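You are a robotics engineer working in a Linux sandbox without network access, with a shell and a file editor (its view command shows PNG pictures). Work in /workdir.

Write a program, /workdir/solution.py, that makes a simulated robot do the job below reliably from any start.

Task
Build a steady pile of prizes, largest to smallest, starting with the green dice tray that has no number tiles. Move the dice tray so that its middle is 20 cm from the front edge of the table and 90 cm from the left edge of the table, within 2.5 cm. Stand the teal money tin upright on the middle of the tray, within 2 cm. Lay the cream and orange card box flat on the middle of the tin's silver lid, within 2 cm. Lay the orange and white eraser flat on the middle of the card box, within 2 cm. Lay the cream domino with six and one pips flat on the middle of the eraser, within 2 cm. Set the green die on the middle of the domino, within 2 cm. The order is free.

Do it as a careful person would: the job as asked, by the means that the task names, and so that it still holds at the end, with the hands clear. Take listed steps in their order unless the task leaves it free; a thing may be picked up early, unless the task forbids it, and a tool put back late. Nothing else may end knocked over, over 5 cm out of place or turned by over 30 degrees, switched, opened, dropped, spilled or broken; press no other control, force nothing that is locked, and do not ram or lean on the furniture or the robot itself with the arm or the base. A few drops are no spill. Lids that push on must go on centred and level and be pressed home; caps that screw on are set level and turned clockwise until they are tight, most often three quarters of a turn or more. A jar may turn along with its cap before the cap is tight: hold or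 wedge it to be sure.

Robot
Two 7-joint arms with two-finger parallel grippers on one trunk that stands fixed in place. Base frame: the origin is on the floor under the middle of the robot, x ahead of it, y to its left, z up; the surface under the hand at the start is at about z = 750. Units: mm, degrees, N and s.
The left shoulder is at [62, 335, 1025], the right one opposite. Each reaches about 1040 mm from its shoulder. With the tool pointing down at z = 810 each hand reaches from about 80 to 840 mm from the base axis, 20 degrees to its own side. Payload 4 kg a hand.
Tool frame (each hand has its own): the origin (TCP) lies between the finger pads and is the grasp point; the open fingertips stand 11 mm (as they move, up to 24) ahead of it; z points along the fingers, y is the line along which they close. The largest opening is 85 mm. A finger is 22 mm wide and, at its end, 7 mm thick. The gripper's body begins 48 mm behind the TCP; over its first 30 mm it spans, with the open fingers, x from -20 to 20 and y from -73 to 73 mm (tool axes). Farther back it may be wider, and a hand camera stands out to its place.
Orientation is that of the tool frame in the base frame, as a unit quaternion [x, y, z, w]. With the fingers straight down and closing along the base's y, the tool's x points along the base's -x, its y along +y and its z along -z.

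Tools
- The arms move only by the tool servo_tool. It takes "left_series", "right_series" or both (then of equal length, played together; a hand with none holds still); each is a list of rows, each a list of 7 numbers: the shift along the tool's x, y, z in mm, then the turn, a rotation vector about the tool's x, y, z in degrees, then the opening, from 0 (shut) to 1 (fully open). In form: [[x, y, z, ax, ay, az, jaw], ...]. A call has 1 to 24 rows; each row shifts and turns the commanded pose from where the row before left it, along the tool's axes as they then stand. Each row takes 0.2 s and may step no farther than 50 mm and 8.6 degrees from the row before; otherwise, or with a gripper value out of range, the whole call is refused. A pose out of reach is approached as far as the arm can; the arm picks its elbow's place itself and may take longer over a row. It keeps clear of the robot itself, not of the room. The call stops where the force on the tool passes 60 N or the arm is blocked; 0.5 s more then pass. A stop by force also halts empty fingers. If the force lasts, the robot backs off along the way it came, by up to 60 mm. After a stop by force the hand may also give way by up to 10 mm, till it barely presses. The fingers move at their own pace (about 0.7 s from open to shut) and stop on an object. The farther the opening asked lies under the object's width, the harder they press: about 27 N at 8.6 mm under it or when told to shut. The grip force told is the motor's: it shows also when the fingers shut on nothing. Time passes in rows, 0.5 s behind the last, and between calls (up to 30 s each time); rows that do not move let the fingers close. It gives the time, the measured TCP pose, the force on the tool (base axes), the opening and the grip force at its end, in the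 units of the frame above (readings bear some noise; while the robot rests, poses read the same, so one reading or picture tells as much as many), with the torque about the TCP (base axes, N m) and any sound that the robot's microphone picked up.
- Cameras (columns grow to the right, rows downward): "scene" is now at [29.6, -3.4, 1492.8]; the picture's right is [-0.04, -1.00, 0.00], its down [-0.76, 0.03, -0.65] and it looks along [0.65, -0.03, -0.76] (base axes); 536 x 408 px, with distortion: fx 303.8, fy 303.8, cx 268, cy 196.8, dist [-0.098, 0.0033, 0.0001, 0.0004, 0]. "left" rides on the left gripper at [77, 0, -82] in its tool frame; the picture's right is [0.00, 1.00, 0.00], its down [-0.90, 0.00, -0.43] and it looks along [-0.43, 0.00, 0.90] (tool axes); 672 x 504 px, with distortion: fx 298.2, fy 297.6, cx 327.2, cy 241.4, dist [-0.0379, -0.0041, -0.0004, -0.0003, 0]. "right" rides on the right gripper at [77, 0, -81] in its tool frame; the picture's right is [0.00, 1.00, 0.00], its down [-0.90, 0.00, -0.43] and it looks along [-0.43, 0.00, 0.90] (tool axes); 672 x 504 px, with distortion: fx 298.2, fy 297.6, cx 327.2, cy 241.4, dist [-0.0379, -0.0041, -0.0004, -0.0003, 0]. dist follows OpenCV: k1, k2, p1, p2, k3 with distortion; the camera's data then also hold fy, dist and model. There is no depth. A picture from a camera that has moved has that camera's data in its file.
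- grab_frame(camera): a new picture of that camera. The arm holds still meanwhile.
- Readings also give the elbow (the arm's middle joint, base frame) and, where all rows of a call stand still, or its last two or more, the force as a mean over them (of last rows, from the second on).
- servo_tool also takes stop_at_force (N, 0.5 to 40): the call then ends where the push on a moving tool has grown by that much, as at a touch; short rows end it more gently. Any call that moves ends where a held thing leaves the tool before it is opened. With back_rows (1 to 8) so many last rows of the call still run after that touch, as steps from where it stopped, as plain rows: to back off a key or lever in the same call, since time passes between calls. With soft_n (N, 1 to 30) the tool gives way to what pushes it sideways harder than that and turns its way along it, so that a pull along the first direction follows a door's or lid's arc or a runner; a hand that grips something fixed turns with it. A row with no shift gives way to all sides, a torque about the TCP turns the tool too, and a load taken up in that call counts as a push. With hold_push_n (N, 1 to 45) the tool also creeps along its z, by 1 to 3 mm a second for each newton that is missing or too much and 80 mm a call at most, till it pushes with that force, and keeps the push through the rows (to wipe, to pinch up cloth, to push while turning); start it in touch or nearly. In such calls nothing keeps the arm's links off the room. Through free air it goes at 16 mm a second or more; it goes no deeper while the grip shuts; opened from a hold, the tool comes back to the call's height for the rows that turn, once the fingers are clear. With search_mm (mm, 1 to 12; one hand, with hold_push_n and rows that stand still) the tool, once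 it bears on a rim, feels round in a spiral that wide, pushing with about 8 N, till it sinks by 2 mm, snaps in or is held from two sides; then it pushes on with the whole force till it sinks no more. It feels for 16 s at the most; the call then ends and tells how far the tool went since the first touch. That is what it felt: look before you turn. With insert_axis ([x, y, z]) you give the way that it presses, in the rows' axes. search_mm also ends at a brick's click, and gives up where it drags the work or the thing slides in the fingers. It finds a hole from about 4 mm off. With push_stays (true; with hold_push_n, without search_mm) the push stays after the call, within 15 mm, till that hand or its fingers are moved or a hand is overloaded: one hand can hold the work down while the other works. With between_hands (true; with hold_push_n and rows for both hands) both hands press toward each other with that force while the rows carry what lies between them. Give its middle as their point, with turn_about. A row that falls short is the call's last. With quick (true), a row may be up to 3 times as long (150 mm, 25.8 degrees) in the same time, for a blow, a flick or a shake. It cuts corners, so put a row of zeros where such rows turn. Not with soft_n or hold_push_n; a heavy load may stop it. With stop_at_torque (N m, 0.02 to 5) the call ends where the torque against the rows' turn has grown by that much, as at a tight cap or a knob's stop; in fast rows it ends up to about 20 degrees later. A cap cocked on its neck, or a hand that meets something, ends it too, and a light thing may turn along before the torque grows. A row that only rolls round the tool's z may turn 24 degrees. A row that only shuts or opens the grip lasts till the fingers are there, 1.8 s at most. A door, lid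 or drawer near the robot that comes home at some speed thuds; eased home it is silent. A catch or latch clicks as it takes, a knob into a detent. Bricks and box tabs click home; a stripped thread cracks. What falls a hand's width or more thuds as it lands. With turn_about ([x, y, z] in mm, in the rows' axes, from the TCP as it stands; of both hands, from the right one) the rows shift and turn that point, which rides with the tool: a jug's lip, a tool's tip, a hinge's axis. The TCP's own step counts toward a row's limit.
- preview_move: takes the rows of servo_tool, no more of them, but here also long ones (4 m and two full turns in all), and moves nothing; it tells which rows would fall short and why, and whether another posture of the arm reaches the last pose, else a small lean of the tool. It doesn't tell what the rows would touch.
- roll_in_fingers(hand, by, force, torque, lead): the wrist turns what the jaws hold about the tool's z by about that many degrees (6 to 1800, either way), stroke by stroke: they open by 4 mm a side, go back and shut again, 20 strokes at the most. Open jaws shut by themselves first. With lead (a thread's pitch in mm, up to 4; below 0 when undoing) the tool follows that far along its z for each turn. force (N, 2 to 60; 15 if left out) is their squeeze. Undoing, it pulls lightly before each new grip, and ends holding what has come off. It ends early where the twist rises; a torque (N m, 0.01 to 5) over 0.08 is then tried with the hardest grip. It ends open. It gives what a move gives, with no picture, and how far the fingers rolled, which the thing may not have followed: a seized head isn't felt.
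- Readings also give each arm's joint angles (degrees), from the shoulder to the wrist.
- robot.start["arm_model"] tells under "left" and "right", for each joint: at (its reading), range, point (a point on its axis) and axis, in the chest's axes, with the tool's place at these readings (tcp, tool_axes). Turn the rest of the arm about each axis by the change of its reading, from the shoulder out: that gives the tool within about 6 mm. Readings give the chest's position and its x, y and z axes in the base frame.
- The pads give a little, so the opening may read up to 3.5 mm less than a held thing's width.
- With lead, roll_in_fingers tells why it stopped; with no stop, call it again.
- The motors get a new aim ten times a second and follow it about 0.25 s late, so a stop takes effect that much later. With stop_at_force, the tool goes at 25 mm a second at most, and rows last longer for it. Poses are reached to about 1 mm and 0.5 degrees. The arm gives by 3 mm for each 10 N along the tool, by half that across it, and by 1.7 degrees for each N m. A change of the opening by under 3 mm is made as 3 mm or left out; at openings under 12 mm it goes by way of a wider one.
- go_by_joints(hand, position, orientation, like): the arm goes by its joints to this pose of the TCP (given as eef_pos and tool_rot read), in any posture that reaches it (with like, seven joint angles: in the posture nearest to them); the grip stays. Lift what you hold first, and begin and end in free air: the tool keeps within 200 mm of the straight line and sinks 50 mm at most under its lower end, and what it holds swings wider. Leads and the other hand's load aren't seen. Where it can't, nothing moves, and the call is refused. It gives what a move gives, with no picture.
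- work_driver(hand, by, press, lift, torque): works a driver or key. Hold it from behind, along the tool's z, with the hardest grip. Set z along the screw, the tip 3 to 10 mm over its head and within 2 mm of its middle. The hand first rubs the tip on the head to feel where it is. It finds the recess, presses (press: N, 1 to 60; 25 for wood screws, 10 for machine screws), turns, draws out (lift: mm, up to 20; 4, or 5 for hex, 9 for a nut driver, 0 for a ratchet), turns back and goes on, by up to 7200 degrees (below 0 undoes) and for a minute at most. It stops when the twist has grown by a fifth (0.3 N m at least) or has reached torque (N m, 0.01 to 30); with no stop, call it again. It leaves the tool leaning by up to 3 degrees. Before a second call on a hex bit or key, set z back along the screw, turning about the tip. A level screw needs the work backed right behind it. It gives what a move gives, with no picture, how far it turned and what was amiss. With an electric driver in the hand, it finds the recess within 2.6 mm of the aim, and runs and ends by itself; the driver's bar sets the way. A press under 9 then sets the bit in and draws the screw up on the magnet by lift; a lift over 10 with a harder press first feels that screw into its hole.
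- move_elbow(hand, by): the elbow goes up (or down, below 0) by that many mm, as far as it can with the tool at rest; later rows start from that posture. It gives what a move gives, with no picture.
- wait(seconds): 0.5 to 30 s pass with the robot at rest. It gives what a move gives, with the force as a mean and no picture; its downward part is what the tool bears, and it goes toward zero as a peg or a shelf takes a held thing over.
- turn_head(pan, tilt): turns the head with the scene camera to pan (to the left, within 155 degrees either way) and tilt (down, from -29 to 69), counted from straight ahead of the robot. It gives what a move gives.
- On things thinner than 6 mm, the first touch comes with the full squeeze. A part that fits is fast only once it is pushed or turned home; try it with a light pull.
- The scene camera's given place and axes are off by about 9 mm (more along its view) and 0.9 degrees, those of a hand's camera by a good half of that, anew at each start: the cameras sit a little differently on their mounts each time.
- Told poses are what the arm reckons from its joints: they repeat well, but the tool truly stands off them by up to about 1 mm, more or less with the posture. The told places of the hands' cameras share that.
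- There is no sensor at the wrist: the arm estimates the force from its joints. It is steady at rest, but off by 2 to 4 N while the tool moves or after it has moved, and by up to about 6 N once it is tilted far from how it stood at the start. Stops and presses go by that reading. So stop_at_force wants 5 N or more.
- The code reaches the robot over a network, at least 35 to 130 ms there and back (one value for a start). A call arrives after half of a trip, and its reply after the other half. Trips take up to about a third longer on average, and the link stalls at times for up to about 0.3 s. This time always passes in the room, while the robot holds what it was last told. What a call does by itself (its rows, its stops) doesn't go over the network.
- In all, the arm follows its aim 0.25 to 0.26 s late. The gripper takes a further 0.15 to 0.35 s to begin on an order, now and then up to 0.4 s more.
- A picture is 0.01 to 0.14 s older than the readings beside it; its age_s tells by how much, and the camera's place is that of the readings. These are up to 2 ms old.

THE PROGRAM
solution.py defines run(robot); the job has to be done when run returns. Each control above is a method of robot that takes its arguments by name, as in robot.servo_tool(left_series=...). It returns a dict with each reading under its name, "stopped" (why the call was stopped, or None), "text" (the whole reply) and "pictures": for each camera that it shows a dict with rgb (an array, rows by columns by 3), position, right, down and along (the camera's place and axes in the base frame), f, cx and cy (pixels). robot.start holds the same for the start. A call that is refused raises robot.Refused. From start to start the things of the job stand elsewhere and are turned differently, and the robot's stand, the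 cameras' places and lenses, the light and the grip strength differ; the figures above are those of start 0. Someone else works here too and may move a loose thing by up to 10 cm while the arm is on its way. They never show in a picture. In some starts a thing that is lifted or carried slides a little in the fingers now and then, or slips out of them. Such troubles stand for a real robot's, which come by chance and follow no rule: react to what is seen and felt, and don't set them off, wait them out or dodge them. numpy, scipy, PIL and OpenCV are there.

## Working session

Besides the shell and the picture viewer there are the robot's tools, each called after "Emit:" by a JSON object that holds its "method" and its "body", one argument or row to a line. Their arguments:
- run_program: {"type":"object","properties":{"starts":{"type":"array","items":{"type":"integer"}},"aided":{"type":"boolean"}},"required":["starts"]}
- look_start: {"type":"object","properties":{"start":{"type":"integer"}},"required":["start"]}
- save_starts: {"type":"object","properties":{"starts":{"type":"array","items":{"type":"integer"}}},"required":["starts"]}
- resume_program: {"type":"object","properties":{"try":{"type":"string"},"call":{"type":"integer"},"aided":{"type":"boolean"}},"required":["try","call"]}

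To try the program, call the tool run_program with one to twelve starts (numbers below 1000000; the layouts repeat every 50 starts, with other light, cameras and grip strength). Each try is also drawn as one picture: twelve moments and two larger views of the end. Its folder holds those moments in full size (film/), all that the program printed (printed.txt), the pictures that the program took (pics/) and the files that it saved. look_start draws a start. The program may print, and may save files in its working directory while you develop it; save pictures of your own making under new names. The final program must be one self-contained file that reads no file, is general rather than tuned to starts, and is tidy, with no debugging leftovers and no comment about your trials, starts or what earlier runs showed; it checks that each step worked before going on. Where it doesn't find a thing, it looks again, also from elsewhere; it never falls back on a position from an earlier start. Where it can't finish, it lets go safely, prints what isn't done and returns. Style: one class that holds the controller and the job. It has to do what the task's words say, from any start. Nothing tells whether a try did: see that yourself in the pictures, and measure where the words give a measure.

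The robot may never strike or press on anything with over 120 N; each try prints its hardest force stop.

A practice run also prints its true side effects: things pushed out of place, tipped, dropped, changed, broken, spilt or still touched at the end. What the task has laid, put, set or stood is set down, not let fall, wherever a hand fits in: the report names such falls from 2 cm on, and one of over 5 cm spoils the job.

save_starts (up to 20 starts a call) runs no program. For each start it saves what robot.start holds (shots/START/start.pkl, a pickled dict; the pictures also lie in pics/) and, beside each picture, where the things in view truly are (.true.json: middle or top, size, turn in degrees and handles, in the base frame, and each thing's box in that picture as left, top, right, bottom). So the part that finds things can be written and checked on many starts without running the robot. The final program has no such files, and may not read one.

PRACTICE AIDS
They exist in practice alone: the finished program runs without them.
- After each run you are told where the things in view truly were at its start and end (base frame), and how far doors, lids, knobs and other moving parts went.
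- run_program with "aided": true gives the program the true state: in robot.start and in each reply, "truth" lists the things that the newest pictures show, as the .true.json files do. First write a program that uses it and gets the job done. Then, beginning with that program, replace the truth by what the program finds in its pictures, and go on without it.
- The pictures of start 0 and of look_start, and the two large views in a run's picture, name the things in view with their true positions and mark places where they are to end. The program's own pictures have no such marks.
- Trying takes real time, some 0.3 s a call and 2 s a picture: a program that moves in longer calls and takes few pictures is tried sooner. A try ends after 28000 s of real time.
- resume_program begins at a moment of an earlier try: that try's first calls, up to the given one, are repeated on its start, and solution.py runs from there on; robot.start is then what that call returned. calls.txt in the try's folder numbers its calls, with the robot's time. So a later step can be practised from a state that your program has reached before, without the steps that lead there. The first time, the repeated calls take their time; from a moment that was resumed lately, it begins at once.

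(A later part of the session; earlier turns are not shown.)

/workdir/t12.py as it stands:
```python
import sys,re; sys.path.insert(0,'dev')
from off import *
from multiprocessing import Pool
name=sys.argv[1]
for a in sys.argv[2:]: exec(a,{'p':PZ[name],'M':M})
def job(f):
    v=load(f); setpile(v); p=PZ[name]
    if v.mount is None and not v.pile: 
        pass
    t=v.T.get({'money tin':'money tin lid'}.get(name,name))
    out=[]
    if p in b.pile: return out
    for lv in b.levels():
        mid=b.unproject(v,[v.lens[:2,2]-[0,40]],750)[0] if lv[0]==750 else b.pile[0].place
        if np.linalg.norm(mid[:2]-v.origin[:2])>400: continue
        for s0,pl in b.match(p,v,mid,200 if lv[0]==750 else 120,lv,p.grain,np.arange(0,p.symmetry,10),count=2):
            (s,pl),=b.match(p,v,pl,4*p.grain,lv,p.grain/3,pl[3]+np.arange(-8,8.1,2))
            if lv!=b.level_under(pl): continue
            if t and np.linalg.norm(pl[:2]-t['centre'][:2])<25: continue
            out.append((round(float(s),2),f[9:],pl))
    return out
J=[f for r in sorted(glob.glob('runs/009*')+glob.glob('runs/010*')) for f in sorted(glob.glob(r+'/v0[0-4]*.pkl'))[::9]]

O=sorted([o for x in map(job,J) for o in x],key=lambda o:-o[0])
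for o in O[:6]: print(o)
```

View /workdir/v/m1.png

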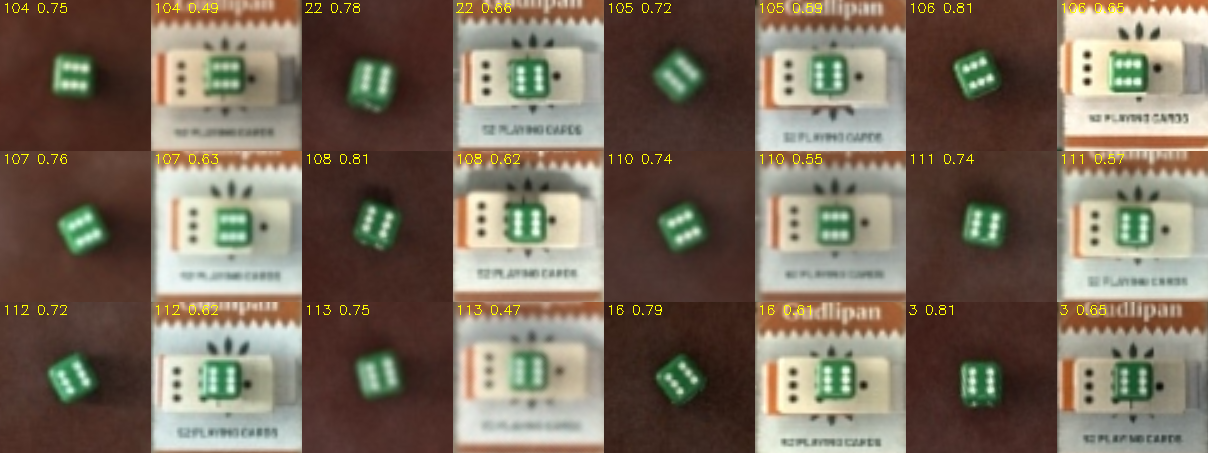

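```bash
cd /workdir; cat dev/main.py
```

```text
"""Piles up the prizes: dice tray, money tin, card box, eraser, domino and green die.

The hand cameras survey the table, which gives their own mounting errors, the table's edges
and a height map of all that stands on it. Each prize is then found by matching a drawing of
its top face, taken with a grasp that keeps clear of its neighbours, set down by touch and
checked from above. Units are mm, degrees and N; places are in the base frame.
"""
import itertools
from types import SimpleNamespace

import cv2
import numpy as np
from scipy import fft
from scipy.optimize import least_squares
from scipy.spatial.transform import Rotation, Slerp

# The job and the table.
TABLE_Z = 750.0
FROM_FRONT, FROM_LEFT = 200.0, 900.0
EDGE_ROUNDING = 4.0     # seen from above, the padded edge ends this far inside the true one
ATTEMPTS = 10           # for each prize

# The robot.
SIDE = {"left": 1, "right": -1}
SHOULDER = np.array([62.0, 335.0, 1025.0])
WRIST_TO_TCP = 309.0
EASY_REACH = 695.0      # from shoulder to wrist
CAMERA = np.array([77.0, 0.0, -82.0])
# The parts behind the fingers as boxes in tool axes, each as its spans in x, y and z.
HAND_PARTS = (((-20, 20), (-66, 66), (-100, -78)), ((-38, 38), (-38, 38), (-150, -102)),
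              ((-55, -30), (-20, 20), (-124, -83)), ((66, 103), (-20, 20), (-120, -82)),
              ((38, 86), (-46, 46), (-168, -143)))
FULL_GAP = 85.0
TRAVEL_Z = 1000.0       # an empty hand crosses the table above this height
HOVER = 60.0            # over a grasp
CARRY_CLEARANCE = 18.0
EASY_TILT = 40          # at the pile; a prize that needs much more is first brought nearer
# Poses of the left hand as x, y, z, yaw and tilt; the right hand's are their mirror images.
PARK = (400, 480, 1100, 0, 10)
SURVEY = ((450, 700, 1090, 30, 15), (330, 400, 1090, 10, 10), (700, 470, 1060, 25, 35),
          (720, 130, 1060, -25, 35), (540, 270, 1090, 0, 20), (380, 120, 1080, -35, 10))
SURVEY_SHIFTS = ((0, 0, 0), (-70, 60, 20), (30, -70, 0))

# The height map.
MAP_MIDDLE, MAP_HALF, MAP_CELL = np.array([700.0, 0.0]), (240, 440), 2.5
MAP_LEVELS = (0, 5, 10, 15, 21, 28, 36, 46, 60, 80, 100, 130, 170, 220, 280)

LEATHER, FELT, WOOD, SILVER = (95, 50, 48), (42, 100, 62), (205, 155, 90), (150, 145, 135)
CREAM, ORANGE, RUST, INK = (235, 237, 225), (250, 145, 60), (190, 110, 70), (45, 55, 50)

# The prizes from the bottom up, each in its own axes.
#   size      along x, y and z
#   deck      height and colour of the surface that bears the next prize
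#   face      the top face as patches (x, y, size x, size y, colour); None is left out of matching
#   inner     size of the part of the face that is also matched without the outline
#   side      colour of the side walls, where they are matched too
#   symmetry  the turn after which the face looks the same
#   grain     mm a pixel for searching
#   sure      least match score that counts as found
#   grips     (x, y, yaw of the tool, width, height of the fingertips over the prize's foot)
#   squeeze   how far under its width the fingers are sent
#   within    how far off its place it may lie before it is set again
PRIZES = (
    dict(name="dice tray", size=(190, 240, 38), deck=(6, FELT),
         face=[(0, 0, 190, 240, WOOD)], well=(174, 224),
         inner=(190, 240), side=(150, 105, 60), symmetry=180, grain=4.0, sure=0.68,
         grips=[(0, 115, 0, 8, 9), (0, -115, 0, 8, 9), (90, 0, 90, 8, 9), (-90, 0, 90, 8, 9)],
         squeeze=8, within=12),
    dict(name="money tin", size=(75, 105, 90), deck=(90, SILVER),
         face=[(0, 0, 75, 105, SILVER), (0, 0, 3.5, 30, INK)],
         inner=(20, 50), side=(40, 130, 135), symmetry=180, grain=2.5, sure=0.48,
         grips=[(0, 0, 90, 75, 42)],
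         squeeze=17, within=9),
    dict(name="card box", size=(92, 68, 20), deck=(20, CREAM),
         face=[(-52, 0, 12, 60, CREAM), (0, 0, 92, 68, CREAM), (33, 0, 17, 68, RUST),
               (-33.5, 0, 5, 68, RUST), (-23, 0, 3, 44, (160, 170, 165)), (-41, 0, 3, 14, INK),
               (3, 0, 10, 10, (210, 160, 130))]
         + [(3 + 13 * np.cos(a), 13 * np.sin(a), 4.5, 4.5, INK) for a in np.radians(range(0, 360, 30))],
         inner=(86, 62), side=(150, 145, 135), symmetry=360, grain=2.5, sure=0.58,
         grips=[(0, 0, 0, 68, 2), (12, 0, 0, 68, 2), (-12, 0, 0, 68, 2)],
         squeeze=4.5, within=8),
    dict(name="eraser", size=(22, 62, 12), deck=(12, CREAM),
         face=[(0, 0, 22, 62, CREAM), (0, 10, 22, 37, ORANGE), (0, 11, 4, 28, (200, 105, 50))],
         inner=(18, 58), side=(170, 140, 110), symmetry=360, grain=2.0, sure=0.66,
         grips=[(0, 0, 0, 62, 2), (0, 0, 90, 22, 2), (0, 10, 90, 22, 2), (0, -10, 90, 22, 2)],
         squeeze=10, within=7),
    dict(name="domino", size=(24, 48, 8), deck=(8, CREAM),
         face=[(0, 0, 24, 48, CREAM), (0, 0, 20, 1, (130, 130, 120)), (0, -12, 3.2, 3.2, INK)]
         + [(x, y, 3.2, 3.2, INK) for x in (-5.7, 0, 5.7) for y in (6.3, 17.7)],
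         inner=(20, 44), side=(170, 170, 160), symmetry=360, grain=1.5, sure=0.52,
         grips=[(0, 0, 0, 48, 2), (0, 0, 90, 24, 2), (0, 8, 90, 24, 2), (0, -8, 90, 24, 2)],
         squeeze=10, within=5),
    dict(name="green die", size=(16, 16, 16), deck=(16, CREAM),
         face=[(0, 0, 16, 16, (55, 135, 65)), (0, 0, 11, 11, (100, 165, 105))],
         inner=None, side=(35, 95, 48), symmetry=90, grain=1.5, sure=0.42,
         grips=[(0, 0, 0, 16, 2), (0, 0, 90, 16, 2)],
         squeeze=10, within=5),
)


class PileBuilder:
    """The controller and the job. A pose is (position, axes); a place is [x, y, foot z, yaw]."""

    def __init__(self, robot):
        self.robot = robot
        self.state = dict(robot.start)
        self.gap = {hand: min(FULL_GAP, self.state[f"{hand}_finger_gap"]) for hand in SIDE}
        self.parked = set()
        self.mounts = {}
        self.survey_views = []
        self.heights = np.full([2 * n + 1 for n in MAP_HALF], TABLE_Z + MAP_LEVELS[-1], np.float32)
        self.goal = None
        self.prizes = [SimpleNamespace(**{'well': None, **spec}, place=None, laid=False, attempts=0, failed_grasps=[])
                       for spec in PRIZES]
        self.pile = []

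    # ---------------------------------------------------------------- geometry

    @staticmethod
    def wrap(angle, period=360.0):
        return (angle + period / 2) % period - period / 2

    @staticmethod
    def turn(yaw):
        return Rotation.from_euler("z", yaw, degrees=True).as_matrix()

    @staticmethod
    def tool_axes(yaw, tilt):
        """Fingers down with the camera on the far side, tipped forward by tilt, then turned by yaw."""
        return Rotation.from_euler("ZY", [yaw, -tilt], degrees=True).as_matrix() @ np.diag([1.0, -1.0, -1.0])

    @staticmethod
    def fingertip(gap):
        """How far the fingertips stand ahead of the TCP; they swing on links as they close."""
        link = 57.15
        return 11 + np.sqrt(link ** 2 - (gap / 2 - 5.5) ** 2) - np.sqrt(link ** 2 - (FULL_GAP / 2 - 5.5) ** 2)

    @staticmethod
    def wrist_from_shoulder(hand, pose):
        return pose[0] - WRIST_TO_TCP * pose[1][:, 2] - SHOULDER * [1, SIDE[hand], 1]

    def overreach(self, hand, pose):
        distance = np.linalg.norm(self.wrist_from_shoulder(hand, pose))
        return max(0.0, distance - EASY_REACH, 330 - distance)

    @staticmethod
    def raised(pose, by):
        return pose[0] + [0, 0, by], pose[1]

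    def finger_sections(self, gap):
        """Cuts through one finger and its links: tool z, half the size in x, inner y, outer y."""
        tip, pad = self.fingertip(gap), gap / 2
        return np.array([(tip, 11, pad, pad + 7), (tip - 33, 11, pad, pad + 8), (tip - 42, 14, pad, pad + 22),
                         (tip - 58, 20, max(pad - 8, 0), pad + 31), (-78, 20, 0, 66)])

    def hand_points(self, gap):
        """Points all over the fingers and the hand, in tool axes."""
        cuts = self.finger_sections(gap)
        cuts = np.vstack([np.linspace(a, b, 6, endpoint=False) for a, b in zip(cuts, cuts[1:])])
        points = [(x * half, side * y, z) for z, half, inner, outer in cuts for x in (-1, -0.5, 0, 0.5, 1)
                  for y in np.linspace(inner, outer, 3) for side in (-1, 1)]
        for part in HAND_PARTS:
            points += itertools.product(*(np.linspace(a, b, (b - a) // 20 + 2) for a, b in part))
        return np.array(points)

    def body_points(self, hand, pose, hand_points):
        """The hand's points at this pose, and points under the wrist and the forearm."""
        position, axes = pose
        wrist = position - WRIST_TO_TCP * axes[:, 2]
        to_elbow = [0, 0, 150] - self.wrist_from_shoulder(hand, pose)
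        spine = np.vstack([np.linspace(position - 170 * axes[:, 2], wrist, 7),
                           wrist + np.outer(range(25, 226, 25), to_elbow / np.linalg.norm(to_elbow))])
        radii = np.interp(np.linalg.norm(spine - wrist, axis=1), [0, 70], [64, 44])
        rays = np.array([ray for ray in itertools.product((-1, 0, 1), (-1, 0, 1), (-1, 0)) if any(ray)])
        arm = spine[:, None] + radii[:, None, None] * rays / np.linalg.norm(rays, axis=1, keepdims=True)
        return np.vstack([position + hand_points @ axes.T, arm.reshape(-1, 3)])

    def foot_points(self, prize, place):
        xs, ys = (np.linspace(-size / 2, size / 2, size // 10 + 2) for size in prize.size[:2])
        return place[:3] + np.array(list(itertools.product(xs, ys, [0]))) @ self.turn(place[3]).T

    # ---------------------------------------------------------------- motion

    def pose(self, hand):
        return (np.array(self.state[f"{hand}_eef_pos"], float),
                Rotation.from_quat(self.state[f"{hand}_tool_rot"]).as_matrix())

    def command(self, control, **arguments):
        """Runs one control and keeps its readings. Returns why it was stopped, or None."""
        try:
            reply = control(**arguments)
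        except self.robot.Refused as refusal:
            return f"refused: {refusal}"
        self.state.update(reply)
        return reply["stopped"]

    def series(self, hand, poses):
        """The servo rows that lead from the present pose through the given ones."""
        chain = [self.pose(hand), *poses]
        rows = [[*(axes.T @ (goal - start)), *Rotation.from_matrix(axes.T @ goal_axes).as_rotvec(degrees=True),
                 self.gap[hand] / FULL_GAP] for (start, axes), (goal, goal_axes) in zip(chain, chain[1:])]
        return {f"{hand}_series": np.array(rows).tolist()}

    def glide(self, hand, *poses, step=35.0):
        """Moves through the poses, easing in and out. Tells whether the hand got to the last one."""
        chain = [self.pose(hand), *poses]
        points = np.array([position for position, _ in chain])
        turns = Rotation.from_matrix([axes for _, axes in chain])
        effort = np.maximum(np.linalg.norm(np.diff(points, axis=0), axis=1) / step,
                            np.degrees((turns[:-1].inv() * turns[1:]).magnitude()) / 7)
        marks = np.r_[0, np.cumsum(effort + 1e-6)]
        calls = int(np.ceil(1.5 * marks[-1] / 24))
        rows = int(np.ceil(1.5 * marks[-1] / calls))
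        share = np.arange(1, rows + 1) / rows
        for call in range(calls):
            at = (call + share ** 2 * (3 - 2 * share)) / calls * marks[-1]
            leg = zip(np.column_stack([np.interp(at, marks, column) for column in points.T]),
                      Slerp(marks, turns)(at).as_matrix())
            if self.command(self.robot.servo_tool, **self.series(hand, leg)):
                return False
        return np.linalg.norm(self.pose(hand)[0] - points[-1]) < 5

    def feel(self, hand, pose, step, force):
        """Creeps to the pose until the hand touches something. Returns why it was stopped, or None."""
        start = self.pose(hand)[0]
        rows = int(np.clip(np.ceil(np.linalg.norm(pose[0] - start) / step), 1, 24))
        leg = [(position, pose[1]) for position in np.linspace(start, pose[0], rows + 1)[1:]]
        return self.command(self.robot.servo_tool, **self.series(hand, leg), stop_at_force=force)

    def set_gap(self, hand, gap):
        self.gap[hand] = float(np.clip(gap, 0, FULL_GAP))
        self.command(self.robot.servo_tool, **{f"{hand}_series": [[0, 0, 0, 0, 0, 0, self.gap[hand] / FULL_GAP]]})

    def can_follow(self, hand, poses):
        try:
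            return f"{hand} hand would fall short" not in self.robot.preview_move(**self.series(hand, poses))
        except self.robot.Refused:
            return False

    def backed_off(self, hand, pose):
        """The pose drawn back along the fingers to the height for travel, and inward if that is too far."""
        position, axes = pose
        back = -axes[:, 2] + [0, 0, 0.2]
        position = position + back * max(0.0, TRAVEL_Z - position[2]) / back[2]
        wrist = self.wrist_from_shoulder(hand, (position, axes))
        return position - wrist * [1, 1, 0] * max(0.0, 1 - (EASY_REACH + 10) / np.linalg.norm(wrist)), axes

    def travel(self, hand, pose):
        """Takes the empty hand up, across in a posture that leaves every joint room, and down to the pose."""
        self.parked.discard(hand)
        if self.pose(hand)[0][2] < TRAVEL_Z - 10:
            self.glide(hand, self.backed_off(hand, self.pose(hand)), step=45)
        position, axes = above = self.backed_off(hand, pose)
        wrist = self.wrist_from_shoulder(hand, above)
        bearing = np.degrees(np.arctan2(wrist[1], wrist[0]))
        yaw = np.degrees(np.arctan2(axes[0, 1], -axes[1, 1]))
        tilt = np.degrees(np.arcsin(axes[2, 0]))
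        mirror = -SIDE[hand]
        posture = np.array([mirror * bearing - 22, 35, -28, 80, 12, 70 - tilt, mirror * self.wrap(yaw - bearing) - 8])
        stop = self.command(self.robot.go_by_joints, hand=hand, position=position.tolist(),
                            orientation=Rotation.from_matrix(axes).as_quat().tolist(), like=posture.tolist())
        if stop and not self.glide(hand, above):
            return False
        return np.allclose(position, pose[0]) or self.glide(hand, pose, step=45)

    def station(self, hand, x, y, z, yaw, tilt):
        return np.array([x, y * SIDE[hand], z], float), self.tool_axes(yaw * SIDE[hand], tilt)

    def park(self, hand):
        if hand not in self.parked and self.travel(hand, self.station(hand, *PARK)):
            self.parked.add(hand)

    def make_room_for(self, hand):
        self.park("left" if hand == "right" else "right")

    # ---------------------------------------------------------------- pictures

    def photo(self, hand):
        self.command(self.robot.wait, seconds=0.5)
        picture = self.robot.grab_frame(camera=hand)["pictures"][hand]
        lens = np.array([[picture["f"], 0, picture["cx"]],
                         [0, picture.get("fy", picture["f"]), picture["cy"]], [0, 0, 1]])
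        told_axes = np.column_stack([picture["right"], picture["down"], picture["along"]])
        view = SimpleNamespace(
            rgb=cv2.undistort(picture["rgb"], lens, np.array(picture.get("dist", [0] * 5), float)), lens=lens,
< truncated lines 287-616 >
...t)
            pose = point - 300 * self.tool_axes(yaw, tilt - 15)[:, 2] - axes @ CAMERA, axes
            cost = tilt + 3 * self.overreach(hand, pose) + 0.1 * abs(bearing) + 10 * (hand in self.parked)
            options.append((cost, hand, pose))
        _, hand, pose = min(options, key=lambda option: option[0])
        self.make_room_for(hand)
        if self.gap[hand] < FULL_GAP:
            self.set_gap(hand, FULL_GAP)
        if not self.travel(hand, self.raised(pose, max(0.0, TABLE_Z + 170 - pose[0][2]))):
            return None
        view = self.photo(hand)
        self.carve(view)
        return view

    def look_at(self, prize, guess, heading=0.0):
        """Looks for the prize around a guessed place and notes where it is. Tells whether it was there."""
        view = self.inspect(guess[:3] + [0, 0, prize.size[2]], heading)
        close = self.pile and np.linalg.norm(guess[:2] - self.goal[:2]) < 300
        place = view and self.spot(prize, view, guess, 140, self.levels()[:None if close else 1], prize.sure)
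        if place is None:
            return False
        prize.place = place
        return True

    def locate(self, prize):
        """Finds the prize: where it was last seen, from several sides, or else anywhere on the table."""
        last, prize.place = prize.place, None
        if last is not None and any(self.look_at(prize, last, heading) for heading in (0, 50, -50)):
            return True
        for shift in SURVEY_SHIFTS:
            if last is not None or any(shift):
                self.survey(shift)
            if any(self.look_at(prize, guess) for guess in self.candidates(prize)):
                return True
        return False

    # ---------------------------------------------------------------- grasping

    def grasp_pose(self, prize, place, grasp):
        """The tool's pose that has the middle of the pads' contact on the grip point."""
        x, y, _, width, low = grasp.grip
        axes = self.tool_axes(place[3] + grasp.yaw, grasp.tilt)
        pad = np.array(list(itertools.product(np.linspace(-11, 11, 12), [0],
                                              self.fingertip(width) - np.arange(0, 38, 2)))) @ axes.T
        height = low - pad[:, 2].min()
        contact = pad[pad[:, 2] + height < prize.size[2]].mean(axis=0)
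        return place[:3] + self.turn(place[3]) @ [x, y, 0] + [-contact[0], -contact[1], height], axes

    def plan_grasp(self, prize, target):
        """The grasp that best keeps clear of everything and within reach, here and at the target."""
        heights = self.obstacles(prize)
        near = cv2.dilate(heights, np.ones((5, 5), np.uint8))
        offset = self.wrap(prize.place[3] - target[3], min(prize.symmetry, 180))
        target = np.array([*target[:3], prize.place[3] - offset])
        tilts = range(0, 66, 5) if prize.size[2] < 30 else (0, 10, 20)
        options = []
        for grip, spare in itertools.product(prize.grips, (24, 14, 8)):
            gap = min(FULL_GAP, grip[3] + spare)
            points = self.hand_points(gap)
            for hand, flip, tilt in itertools.product(SIDE, (0, 180), tilts):
                grasp = SimpleNamespace(hand=hand, grip=grip, yaw=grip[2] + flip, tilt=tilt, gap=gap,
                                        source=prize.place, target=target)
                grasp.cost = tilt + (24 - spare) + 0.5 * min(np.hypot(*grip[:2]), 20)
                grasp.cost += 5 * max(0, tilt - EASY_TILT) * (target[2] > TABLE_Z)
                grasp.cost += 100 * sum(self.alike(grasp, failed) for failed in prize.failed_grasps)
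                for place in (prize.place, target):
                    pose = self.grasp_pose(prize, place, grasp)
                    body = self.body_points(hand, pose, points)
                    grasp.cost += 4 * np.clip(self.sunk(heights, body), 0, 4).sum() ** 0.8
                    grasp.cost += np.clip(self.sunk(near, body), 0, 4).sum() ** 0.8
                    grasp.cost += self.strain(hand, pose, place[3] + grasp.yaw)
                options.append(grasp)
        return min(options, key=lambda option: option.cost)

    def strain(self, hand, pose, yaw):
        """A cost for how far the arm must stretch and twist its wrist."""
        wrist = self.wrist_from_shoulder(hand, pose)
        twist = abs(self.wrap(yaw - np.degrees(np.arctan2(wrist[1], wrist[0]))))
        reach = max(self.overreach(hand, pose), self.overreach(hand, self.raised(pose, HOVER)))
        return 3 * reach + 0.2 * reach ** 2 + 0.1 * twist + 3 * max(0, twist - 125) + 0.02 * np.linalg.norm(wrist)

    def alike(self, one, other):
        return (one.hand == other.hand and abs(one.tilt - other.tilt) < 10
                and abs(self.wrap(one.source[3] + one.yaw - other.source[3] - other.yaw)) < 20
                and np.linalg.norm(one.source[:3] - other.source[:3]) < 30)

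    def waypoint(self, prize):
        """A roomy spot on the table within easy reach, where the prize can be taken afresh, or None."""
        points = self.map_points()
        bare = (self.obstacles(prize) <= TABLE_Z) & (points[..., 0] > self.goal[0] - FROM_FRONT + 30)
        room = cv2.distanceTransform(bare.astype(np.uint8), cv2.DIST_L2, 3) * MAP_CELL
        room -= np.hypot(*prize.size[:2]) / 2
        reach = np.hypot(points[..., 0] - SHOULDER[0], np.abs(points[..., 1]) - SHOULDER[1])
        merit = (np.minimum(room, 80) - 0.5 * np.maximum(np.abs(reach - 600) - 80, 0)
                 - 0.1 * np.linalg.norm(points - prize.place[:2], axis=2))
        best = np.unravel_index(np.where(room > 25, merit, -np.inf).argmax(), room.shape)
        return np.array([*points[best], TABLE_Z, self.target()[3]]) if room[best] > 25 else None

    def plan_move(self, prize):
        """The grasp for going straight to the target or, where that is awkward, to a waypoint."""
        direct = self.plan_grasp(prize, self.target())
        waypoint = self.waypoint(prize)
        if waypoint is None or np.linalg.norm(waypoint[:2] - prize.place[:2]) < 30:
            return direct
        detour = self.plan_grasp(prize, waypoint)
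        return detour if detour.cost + 45 < direct.cost else direct

    def holding(self, prize, grasp):
        width = grasp.grip[3]
        return max(width - 5, width - prize.squeeze + 1.2) < self.state[f"{grasp.hand}_finger_gap"] < width + 6

    def release(self, grasp):
        """Opens the fingers just clear of the prize and draws them straight up."""
        self.set_gap(grasp.hand, grasp.gap)
        self.glide(grasp.hand, self.raised(self.pose(grasp.hand), HOVER), step=15)

    def pick(self, prize, grasp):
        """Brings the fingers round the prize, looking at it on the way, and closes them on it."""
        hand = grasp.hand
        self.make_room_for(hand)
        self.set_gap(hand, FULL_GAP)
        pose, goal = (self.grasp_pose(prize, place, grasp) for place in (prize.place, grasp.target))
        above = prize.size[2] - grasp.grip[4] + 12
        if not (self.travel(hand, self.raised(pose, above + HOVER - 20))
                and self.can_follow(hand, [pose, self.raised(pose, HOVER), self.raised(goal, HOVER), goal])):
            return False
        if not self.still_there(prize, grasp, 15):
            return False
        self.set_gap(hand, grasp.gap)
        for height, step, leeway in ((above, 5.0, 12), (0.0, 2.5, 5)):
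            pose = self.raised(self.grasp_pose(prize, prize.place, grasp), height)
            self.feel(hand, pose, step, force=8)
            blocked = np.linalg.norm(self.pose(hand)[0] - pose[0]) > 3.5
            if not self.still_there(prize, grasp, leeway) or blocked:
                break
        else:
            self.set_gap(hand, grasp.grip[3] - prize.squeeze)
            if self.holding(prize, grasp):
                return True
        self.release(grasp)
        return False

    def still_there(self, prize, grasp, leeway):
        """Checks in the grasping hand's picture that the prize lies as expected, and refines its place."""
        view = self.photo(grasp.hand)
        close = self.pose(grasp.hand)[0][2] < prize.place[2] + prize.size[2] + 20
        place = self.spot(prize, view, prize.place, 110, [self.level_under(prize.place)], 0.8 * prize.sure)
        if place is None:
            return close
        turned = self.wrap(place[3] - prize.place[3], min(prize.symmetry, 180))
        if np.linalg.norm(place[:2] - prize.place[:2]) > leeway + max(prize.size) / 40 or abs(turned) > 15:
            prize.place = place
            return False
        if not close:
            prize.place = np.array([*place[:3], prize.place[3] + turned])
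        return True

    # ---------------------------------------------------------------- carrying and placing

    def carry(self, prize, grasp, start, end, heights):
        """Carries the held prize from one place to just over another, no higher than the way needs."""
        hand = grasp.hand
        heights = cv2.dilate(heights, np.ones((13, 13), np.uint8))
        distance = np.linalg.norm(end[:2] - start[:2])
        places = np.linspace(start, end, int(distance / 10) + 2)
        places[:, 2] = 0
        points = self.hand_points(grasp.grip[3])
        poses = [self.grasp_pose(prize, place, grasp) for place in places]
        needed = np.array([max(self.sunk(heights, self.body_points(hand, pose, points)).max(),
                               self.sunk(heights, self.foot_points(prize, place)).max())
                           for place, pose in zip(places, poses)])
        needed = np.maximum(needed, min(start[2], end[2]))
        needed[0] = max(needed[0], self.pose(hand)[0][2] - poses[0][0][2] - CARRY_CLEARANCE, start[2])
        needed[-1] = max(needed[-1], end[2])
        along = np.linspace(0, distance, len(places))
        ramped = (needed - 2 * np.abs(along[:, None] - along)).max(axis=1)
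        arch = np.minimum(np.maximum.accumulate(ramped), np.maximum.accumulate(ramped[::-1])[::-1])
        path = [self.raised(pose, z + CARRY_CLEARANCE) for pose, z in zip(poses, arch)]
        return (self.glide(hand, path[0], step=12) and self.holding(prize, grasp)
                and self.glide(hand, *path[1:], step=28) and self.holding(prize, grasp))

    def set_down(self, prize, grasp, place):
        """Lowers the held prize until it bears on what is under it. Tells whether it does."""
        hand = grasp.hand
        pose = self.grasp_pose(prize, place, grasp)
        if self.pose(hand)[0][2] > pose[0][2] + 24:
            self.feel(hand, self.raised(pose, 18), step=5, force=8)
        early = None
        for _ in range(3):
            if not self.feel(hand, self.raised(pose, -6), step=1.2, force=5) or not self.holding(prize, grasp):
                return False
            height = self.pose(hand)[0][2] - pose[0][2]
            if height < 3.5 or (early is not None and abs(height - early) < 2):
                return height < 20
            early = height
            self.glide(hand, self.raised(self.pose(hand), 3), step=2)
        return False

    def transfer(self, prize, grasp):
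        """Takes the held prize to its target, or back if that fails. Tells whether it was set down there."""
        home, heights = prize.place, self.obstacles(prize)
        done = self.carry(prize, grasp, home, grasp.target, heights) and self.set_down(prize, grasp, grasp.target)
        if not done and self.holding(prize, grasp):
            prize.failed_grasps.append(grasp)
            if self.carry(prize, grasp, self.under_hand(prize, grasp), home, heights):
                self.set_down(prize, grasp, home)
        if self.holding(prize, grasp) and not done:
            self.feel(grasp.hand, self.grasp_pose(prize, self.under_hand(prize, grasp), grasp), step=4, force=5)
        self.paint(self.heights, prize, home, TABLE_Z, 5)
        prize.place = grasp.target if done else self.under_hand(prize, grasp)
        self.release(grasp)
        return done

    def under_hand(self, prize, grasp):
        """The place that the prize would have if it came straight down from the hand."""
        position, axes = self.pose(grasp.hand)
        yaw = np.degrees(np.arctan2(axes[0, 1], -axes[1, 1])) - grasp.yaw
        place = np.array([0, 0, 0, prize.place[3] + self.wrap(yaw - prize.place[3])])
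        place[:2] = (position - self.grasp_pose(prize, place, grasp)[0])[:2]
        place[2] = self.level_under(place)[0]
        return place

    # ---------------------------------------------------------------- the job

    def target(self):
        """The place for the next prize: the goal, or the middle of the pile's top."""
        if not self.pile:
            return self.goal
        return self.pile[-1].place + [0, 0, self.pile[-1].deck[0], 0]

    def lies_right(self, prize):
        """Whether the prize, as last seen, rests on the middle of its target."""
        off = prize.place[:3] - self.target()[:3]
        return abs(off[2]) < 1 and np.linalg.norm(off[:2]) < prize.within * (1 if prize.attempts < 4 else 1.7)

    def top_has_moved(self):
        """Looks at the top of the pile again; if that is out of place, it no longer counts as piled."""
        top = self.pile.pop()
        if self.locate(top) and self.lies_right(top):
            self.pile.append(top)
            return False
        return True

    def build(self):
        """Piles up the prizes. Returns what kept it from finishing, or None."""
        for shift in SURVEY_SHIFTS:
            self.survey(shift)
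            if len(self.mounts) == len(SIDE):
                self.goal = self.find_goal()
            if self.goal is not None:
                break
        else:
            return "the table's edges could not be measured"
        while len(self.pile) < len(self.prizes):
            prize = self.prizes[len(self.pile)]
            if not self.locate(prize):
                return f"the {prize.name} was not found"
            if prize.laid and self.lies_right(prize):
                self.pile.append(prize)
                continue
            if prize.attempts and self.pile and prize.place[2] < self.target()[2] - 1 and self.top_has_moved():
                continue
            if prize.attempts == ATTEMPTS:
                return f"the {prize.name} could not be set in its place"
            prize.attempts += 1
            grasp = self.plan_move(prize)
            if self.pick(prize, grasp):
                prize.laid = self.transfer(prize, grasp)
            else:
                prize.failed_grasps.append(grasp)
        return None

    def run(self):
        trouble = self.build()
        for hand in SIDE:
            self.park(hand)
        if trouble:
            missing = ", ".join(prize.name for prize in self.prizes[len(self.pile):])
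            print(f"Stopped: {trouble}. Not piled up: {missing}.")
        else:
            print("The pile is built.")


def run(robot):
    PileBuilder(robot).run()
```

```bash
cd /workdir; cat dev/wrap.py; cat mk.sh; cat dev/off.py; cat dev/t11.py; cat dev/t12.py; ls runs dev
```

```text
# ======== development wrapper ========
import pickle as _pk, time as _tm, traceback as _tb
_log=open('log.txt','w')
def L(*a): print(*a,file=_log,flush=True)
np.set_printoptions(suppress=True,precision=1,linewidth=200)
TN={'money tin':'money tin lid'}
class Dev(PileBuilder):
    n=0; T={}; ev=[]
    def command(s,control,**a):
        stop=super().command(control,**a)
        nm=getattr(control,'__name__','?')
        h=a.get('hand') or ('left' if 'left_series' in a else 'right' if 'right_series' in a else None)
        if h: L('  cmd',nm,h,len(a.get(h+'_series',[])),a.get('stop_at_force',''),np.array(s.state[h+'_eef_pos']),'F',s.state[h+'_force'],'gap',s.state[h+'_finger_gap'],s.state[h+'_gripper_force'],'q',np.round(s.state[h+'_joint angles']).astype(int),'t',s.state['clock'],stop or '')
        for k in list(s.state):
            if 'reach' in k or 'heard' in k: L('  NOTE',k,s.state[k]); s.ev.append(f'{k[:16]}:{str(s.state.pop(k))[:20]}')
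        if stop and 'changed by as much' not in stop: s.ev.append('STOP '+stop[:50])
        return stop
    def photo(s,hand):
        g=s.robot.grab_frame; box={}
        class P:
            def __getattr__(_,k): return getattr(R,k)
            def grab_frame(_,**a): box['r']=g(**a); return box['r']
        R=s.robot; s.robot=P()
        try: v=super().photo(hand)
        finally: s.robot=R
        s.n+=1; v.n=s.n; v.hand=hand; v.T={t['name']:t for t in box['r'].get('truth',[]) if 'centre' in t or t['name']=='table front'}; s.T.update(v.T)
        d={k:x for k,x in vars(v).items() if k not in('rgb','clear')}; d['mount']=s.mounts.get(hand); d['pile']=[(p.name,p.place) for p in s.pile]
        d['jpg']=cv2.imencode('.jpg',v.rgb,[cv2.IMWRITE_JPEG_QUALITY,97])[1]
        _pk.dump(d,open(f'v{s.n:03d}.pkl','wb')); return v
    def calibrate(s,V):
        m=super().calibrate(V); L('mount',V[0].hand,m); return m
    def find_goal(s):
        g=super().find_goal(); L('goal',g,s.T.get('table front',{}).get('top')); return g
    def match(s,*a,**k):
        o=super().match(*a,**k); s.last=o; return o
    def spot(s,prize,view,near,radius,levels,sure):
        s.sc=[]; m=s.match
        def mm(*a,**k): o=m(*a,**k); s.sc.append(o[0]); return o
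        s.match=mm
        try: p=super().spot(prize,view,near,radius,levels,sure)
        finally: del s.match
        t=view.T.get(TN.get(prize.name,prize.name))
        L('spot',prize.name,'v',view.n,p,[(round(float(a),2),int(b[2])) for a,b in s.sc[1::2]],'err',None if p is None or not t else np.r_[p[:2]-t['centre'][:2],s.wrap(p[3]-t['yaw']-90,min(180,prize.symmetry))],t and (t['centre'],t['tilt']))
        if p is None and view.tool[0][2]>812: s.ev.append(f'miss {prize.name} v{view.n}')
        return p
    def candidates(s,prize):
        t=_tm.time(); c=super().candidates(prize); L('cand',prize.name,c,round(_tm.time()-t,1)); return c
    def plan_move(s,prize):
        g=super().plan_move(prize); L('grasp',prize.name,g.hand,g.grip[:4],'yaw',g.yaw,'tilt',g.tilt,'gap',g.gap,'cost',round(g.cost),g.source,g.target)
        if g.target[2]==750 and s.pile: s.ev.append('via '+prize.name)
        np.savez_compressed(f'h{s.n:03d}.npz',h=s.obstacles(prize).astype(np.int16)); return g
    def can_follow(s,h,p):
        o=super().can_follow(h,p)
        if not o: L('cannot follow',s.robot.preview_move(**s.series(h,p))['text'][:600]); s.ev.append('nofollow')
        return o
    def pick(s,prize,g):
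        o=super().pick(prize,g); L('pick',prize.name,o)
        if not o: s.ev.append('pickfail '+prize.name)
        return o
    def transfer(s,prize,g):
        o=super().transfer(prize,g); L('transfer',prize.name,o)
        if not o: s.ev.append('transferfail '+prize.name)
        return o
    def lies_right(s,prize):
        o=super().lies_right(prize); L('lies',prize.name,o,prize.place[:3]-s.target()[:3])
        if not o and np.linalg.norm(prize.place[:2]-s.goal[:2])<130: s.ev.append('off '+prize.name)
        return o
def run(robot):
    d=Dev(robot)
    try: d.run()
    except Exception: L(_tb.format_exc()); print(_tb.format_exc()[-600:])
    print('; '.join(d.ev)[:700])
cat dev/main.py dev/wrap.py > solution.py
import sys; sys.path.insert(0,'/workdir/dev')
import numpy as np, main as M, pickle, cv2, glob
from types import SimpleNamespace as N
np.set_printoptions(suppress=True,precision=1,linewidth=200)
class R:
    start={'left_finger_gap':85,'right_finger_gap':85}
b=M.PileBuilder(R)
PZ={p.name:p for p in b.prizes}
def load(f):
    d=pickle.load(open(f,'rb')); v=N(**d); v.rgb=cv2.imdecode(d['jpg'],1)
    b.mask_fingers(v,3); return v
def setpile(v):
    b.pile=[]
    for n,p in v.pile: PZ[n].place=p; b.pile.append(PZ[n])
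def crop(v,c,z,half=60,cell=.5):
    n=int(half/cell); return b.plan_view(v,v.rgb,np.array(c,float),(n,n),cell,z)[::-1,::-1,::-1].copy()
def sheet(ims,cols,out='/workdir/v/m1.png'):
    while len(ims)%cols: ims.append(np.zeros_like(ims[0]))
    cv2.imwrite(out,np.vstack([np.hstack(ims[i:i+cols]) for i in range(0,len(ims),cols)]))
dev:
aided.py
base.py
data.py
exp1.py
m0.py
main.py
main_v1.py
off.py
quiet.py
sol_prev.py
vis0.py
wrap.py

runs:
002_start1
004_start0
005_start0
006_start1
006_start2
006_start3
006_start4
006_start5
006_start6
006_start7
006_start8
007_start2
007_start3
007_start6
008_start10
008_start11
008_start12
008_start13
008_start14
008_start15
008_start16
008_start17
008_start18
008_start19
008_start20
008_start9
009_start101
010_start14
010_start16
010_start17
010_start20
010_start22
010_start23
010_start3
010_start9
011_start22
012_start22
013_start104
013_start105
013_start106
013_start107
013_start108
013_start110
013_start111
013_start112
013_start113
013_start16
013_start22
013_start3
014_start104
014_start22
015_start105
015_start106
015_start107
015_start108
015_start110
015_start111
015_start112
015_start113
015_start16
015_start3cat: dev/t11.py: No such file or directory
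cat: dev/t12.py: No such file or directory
```

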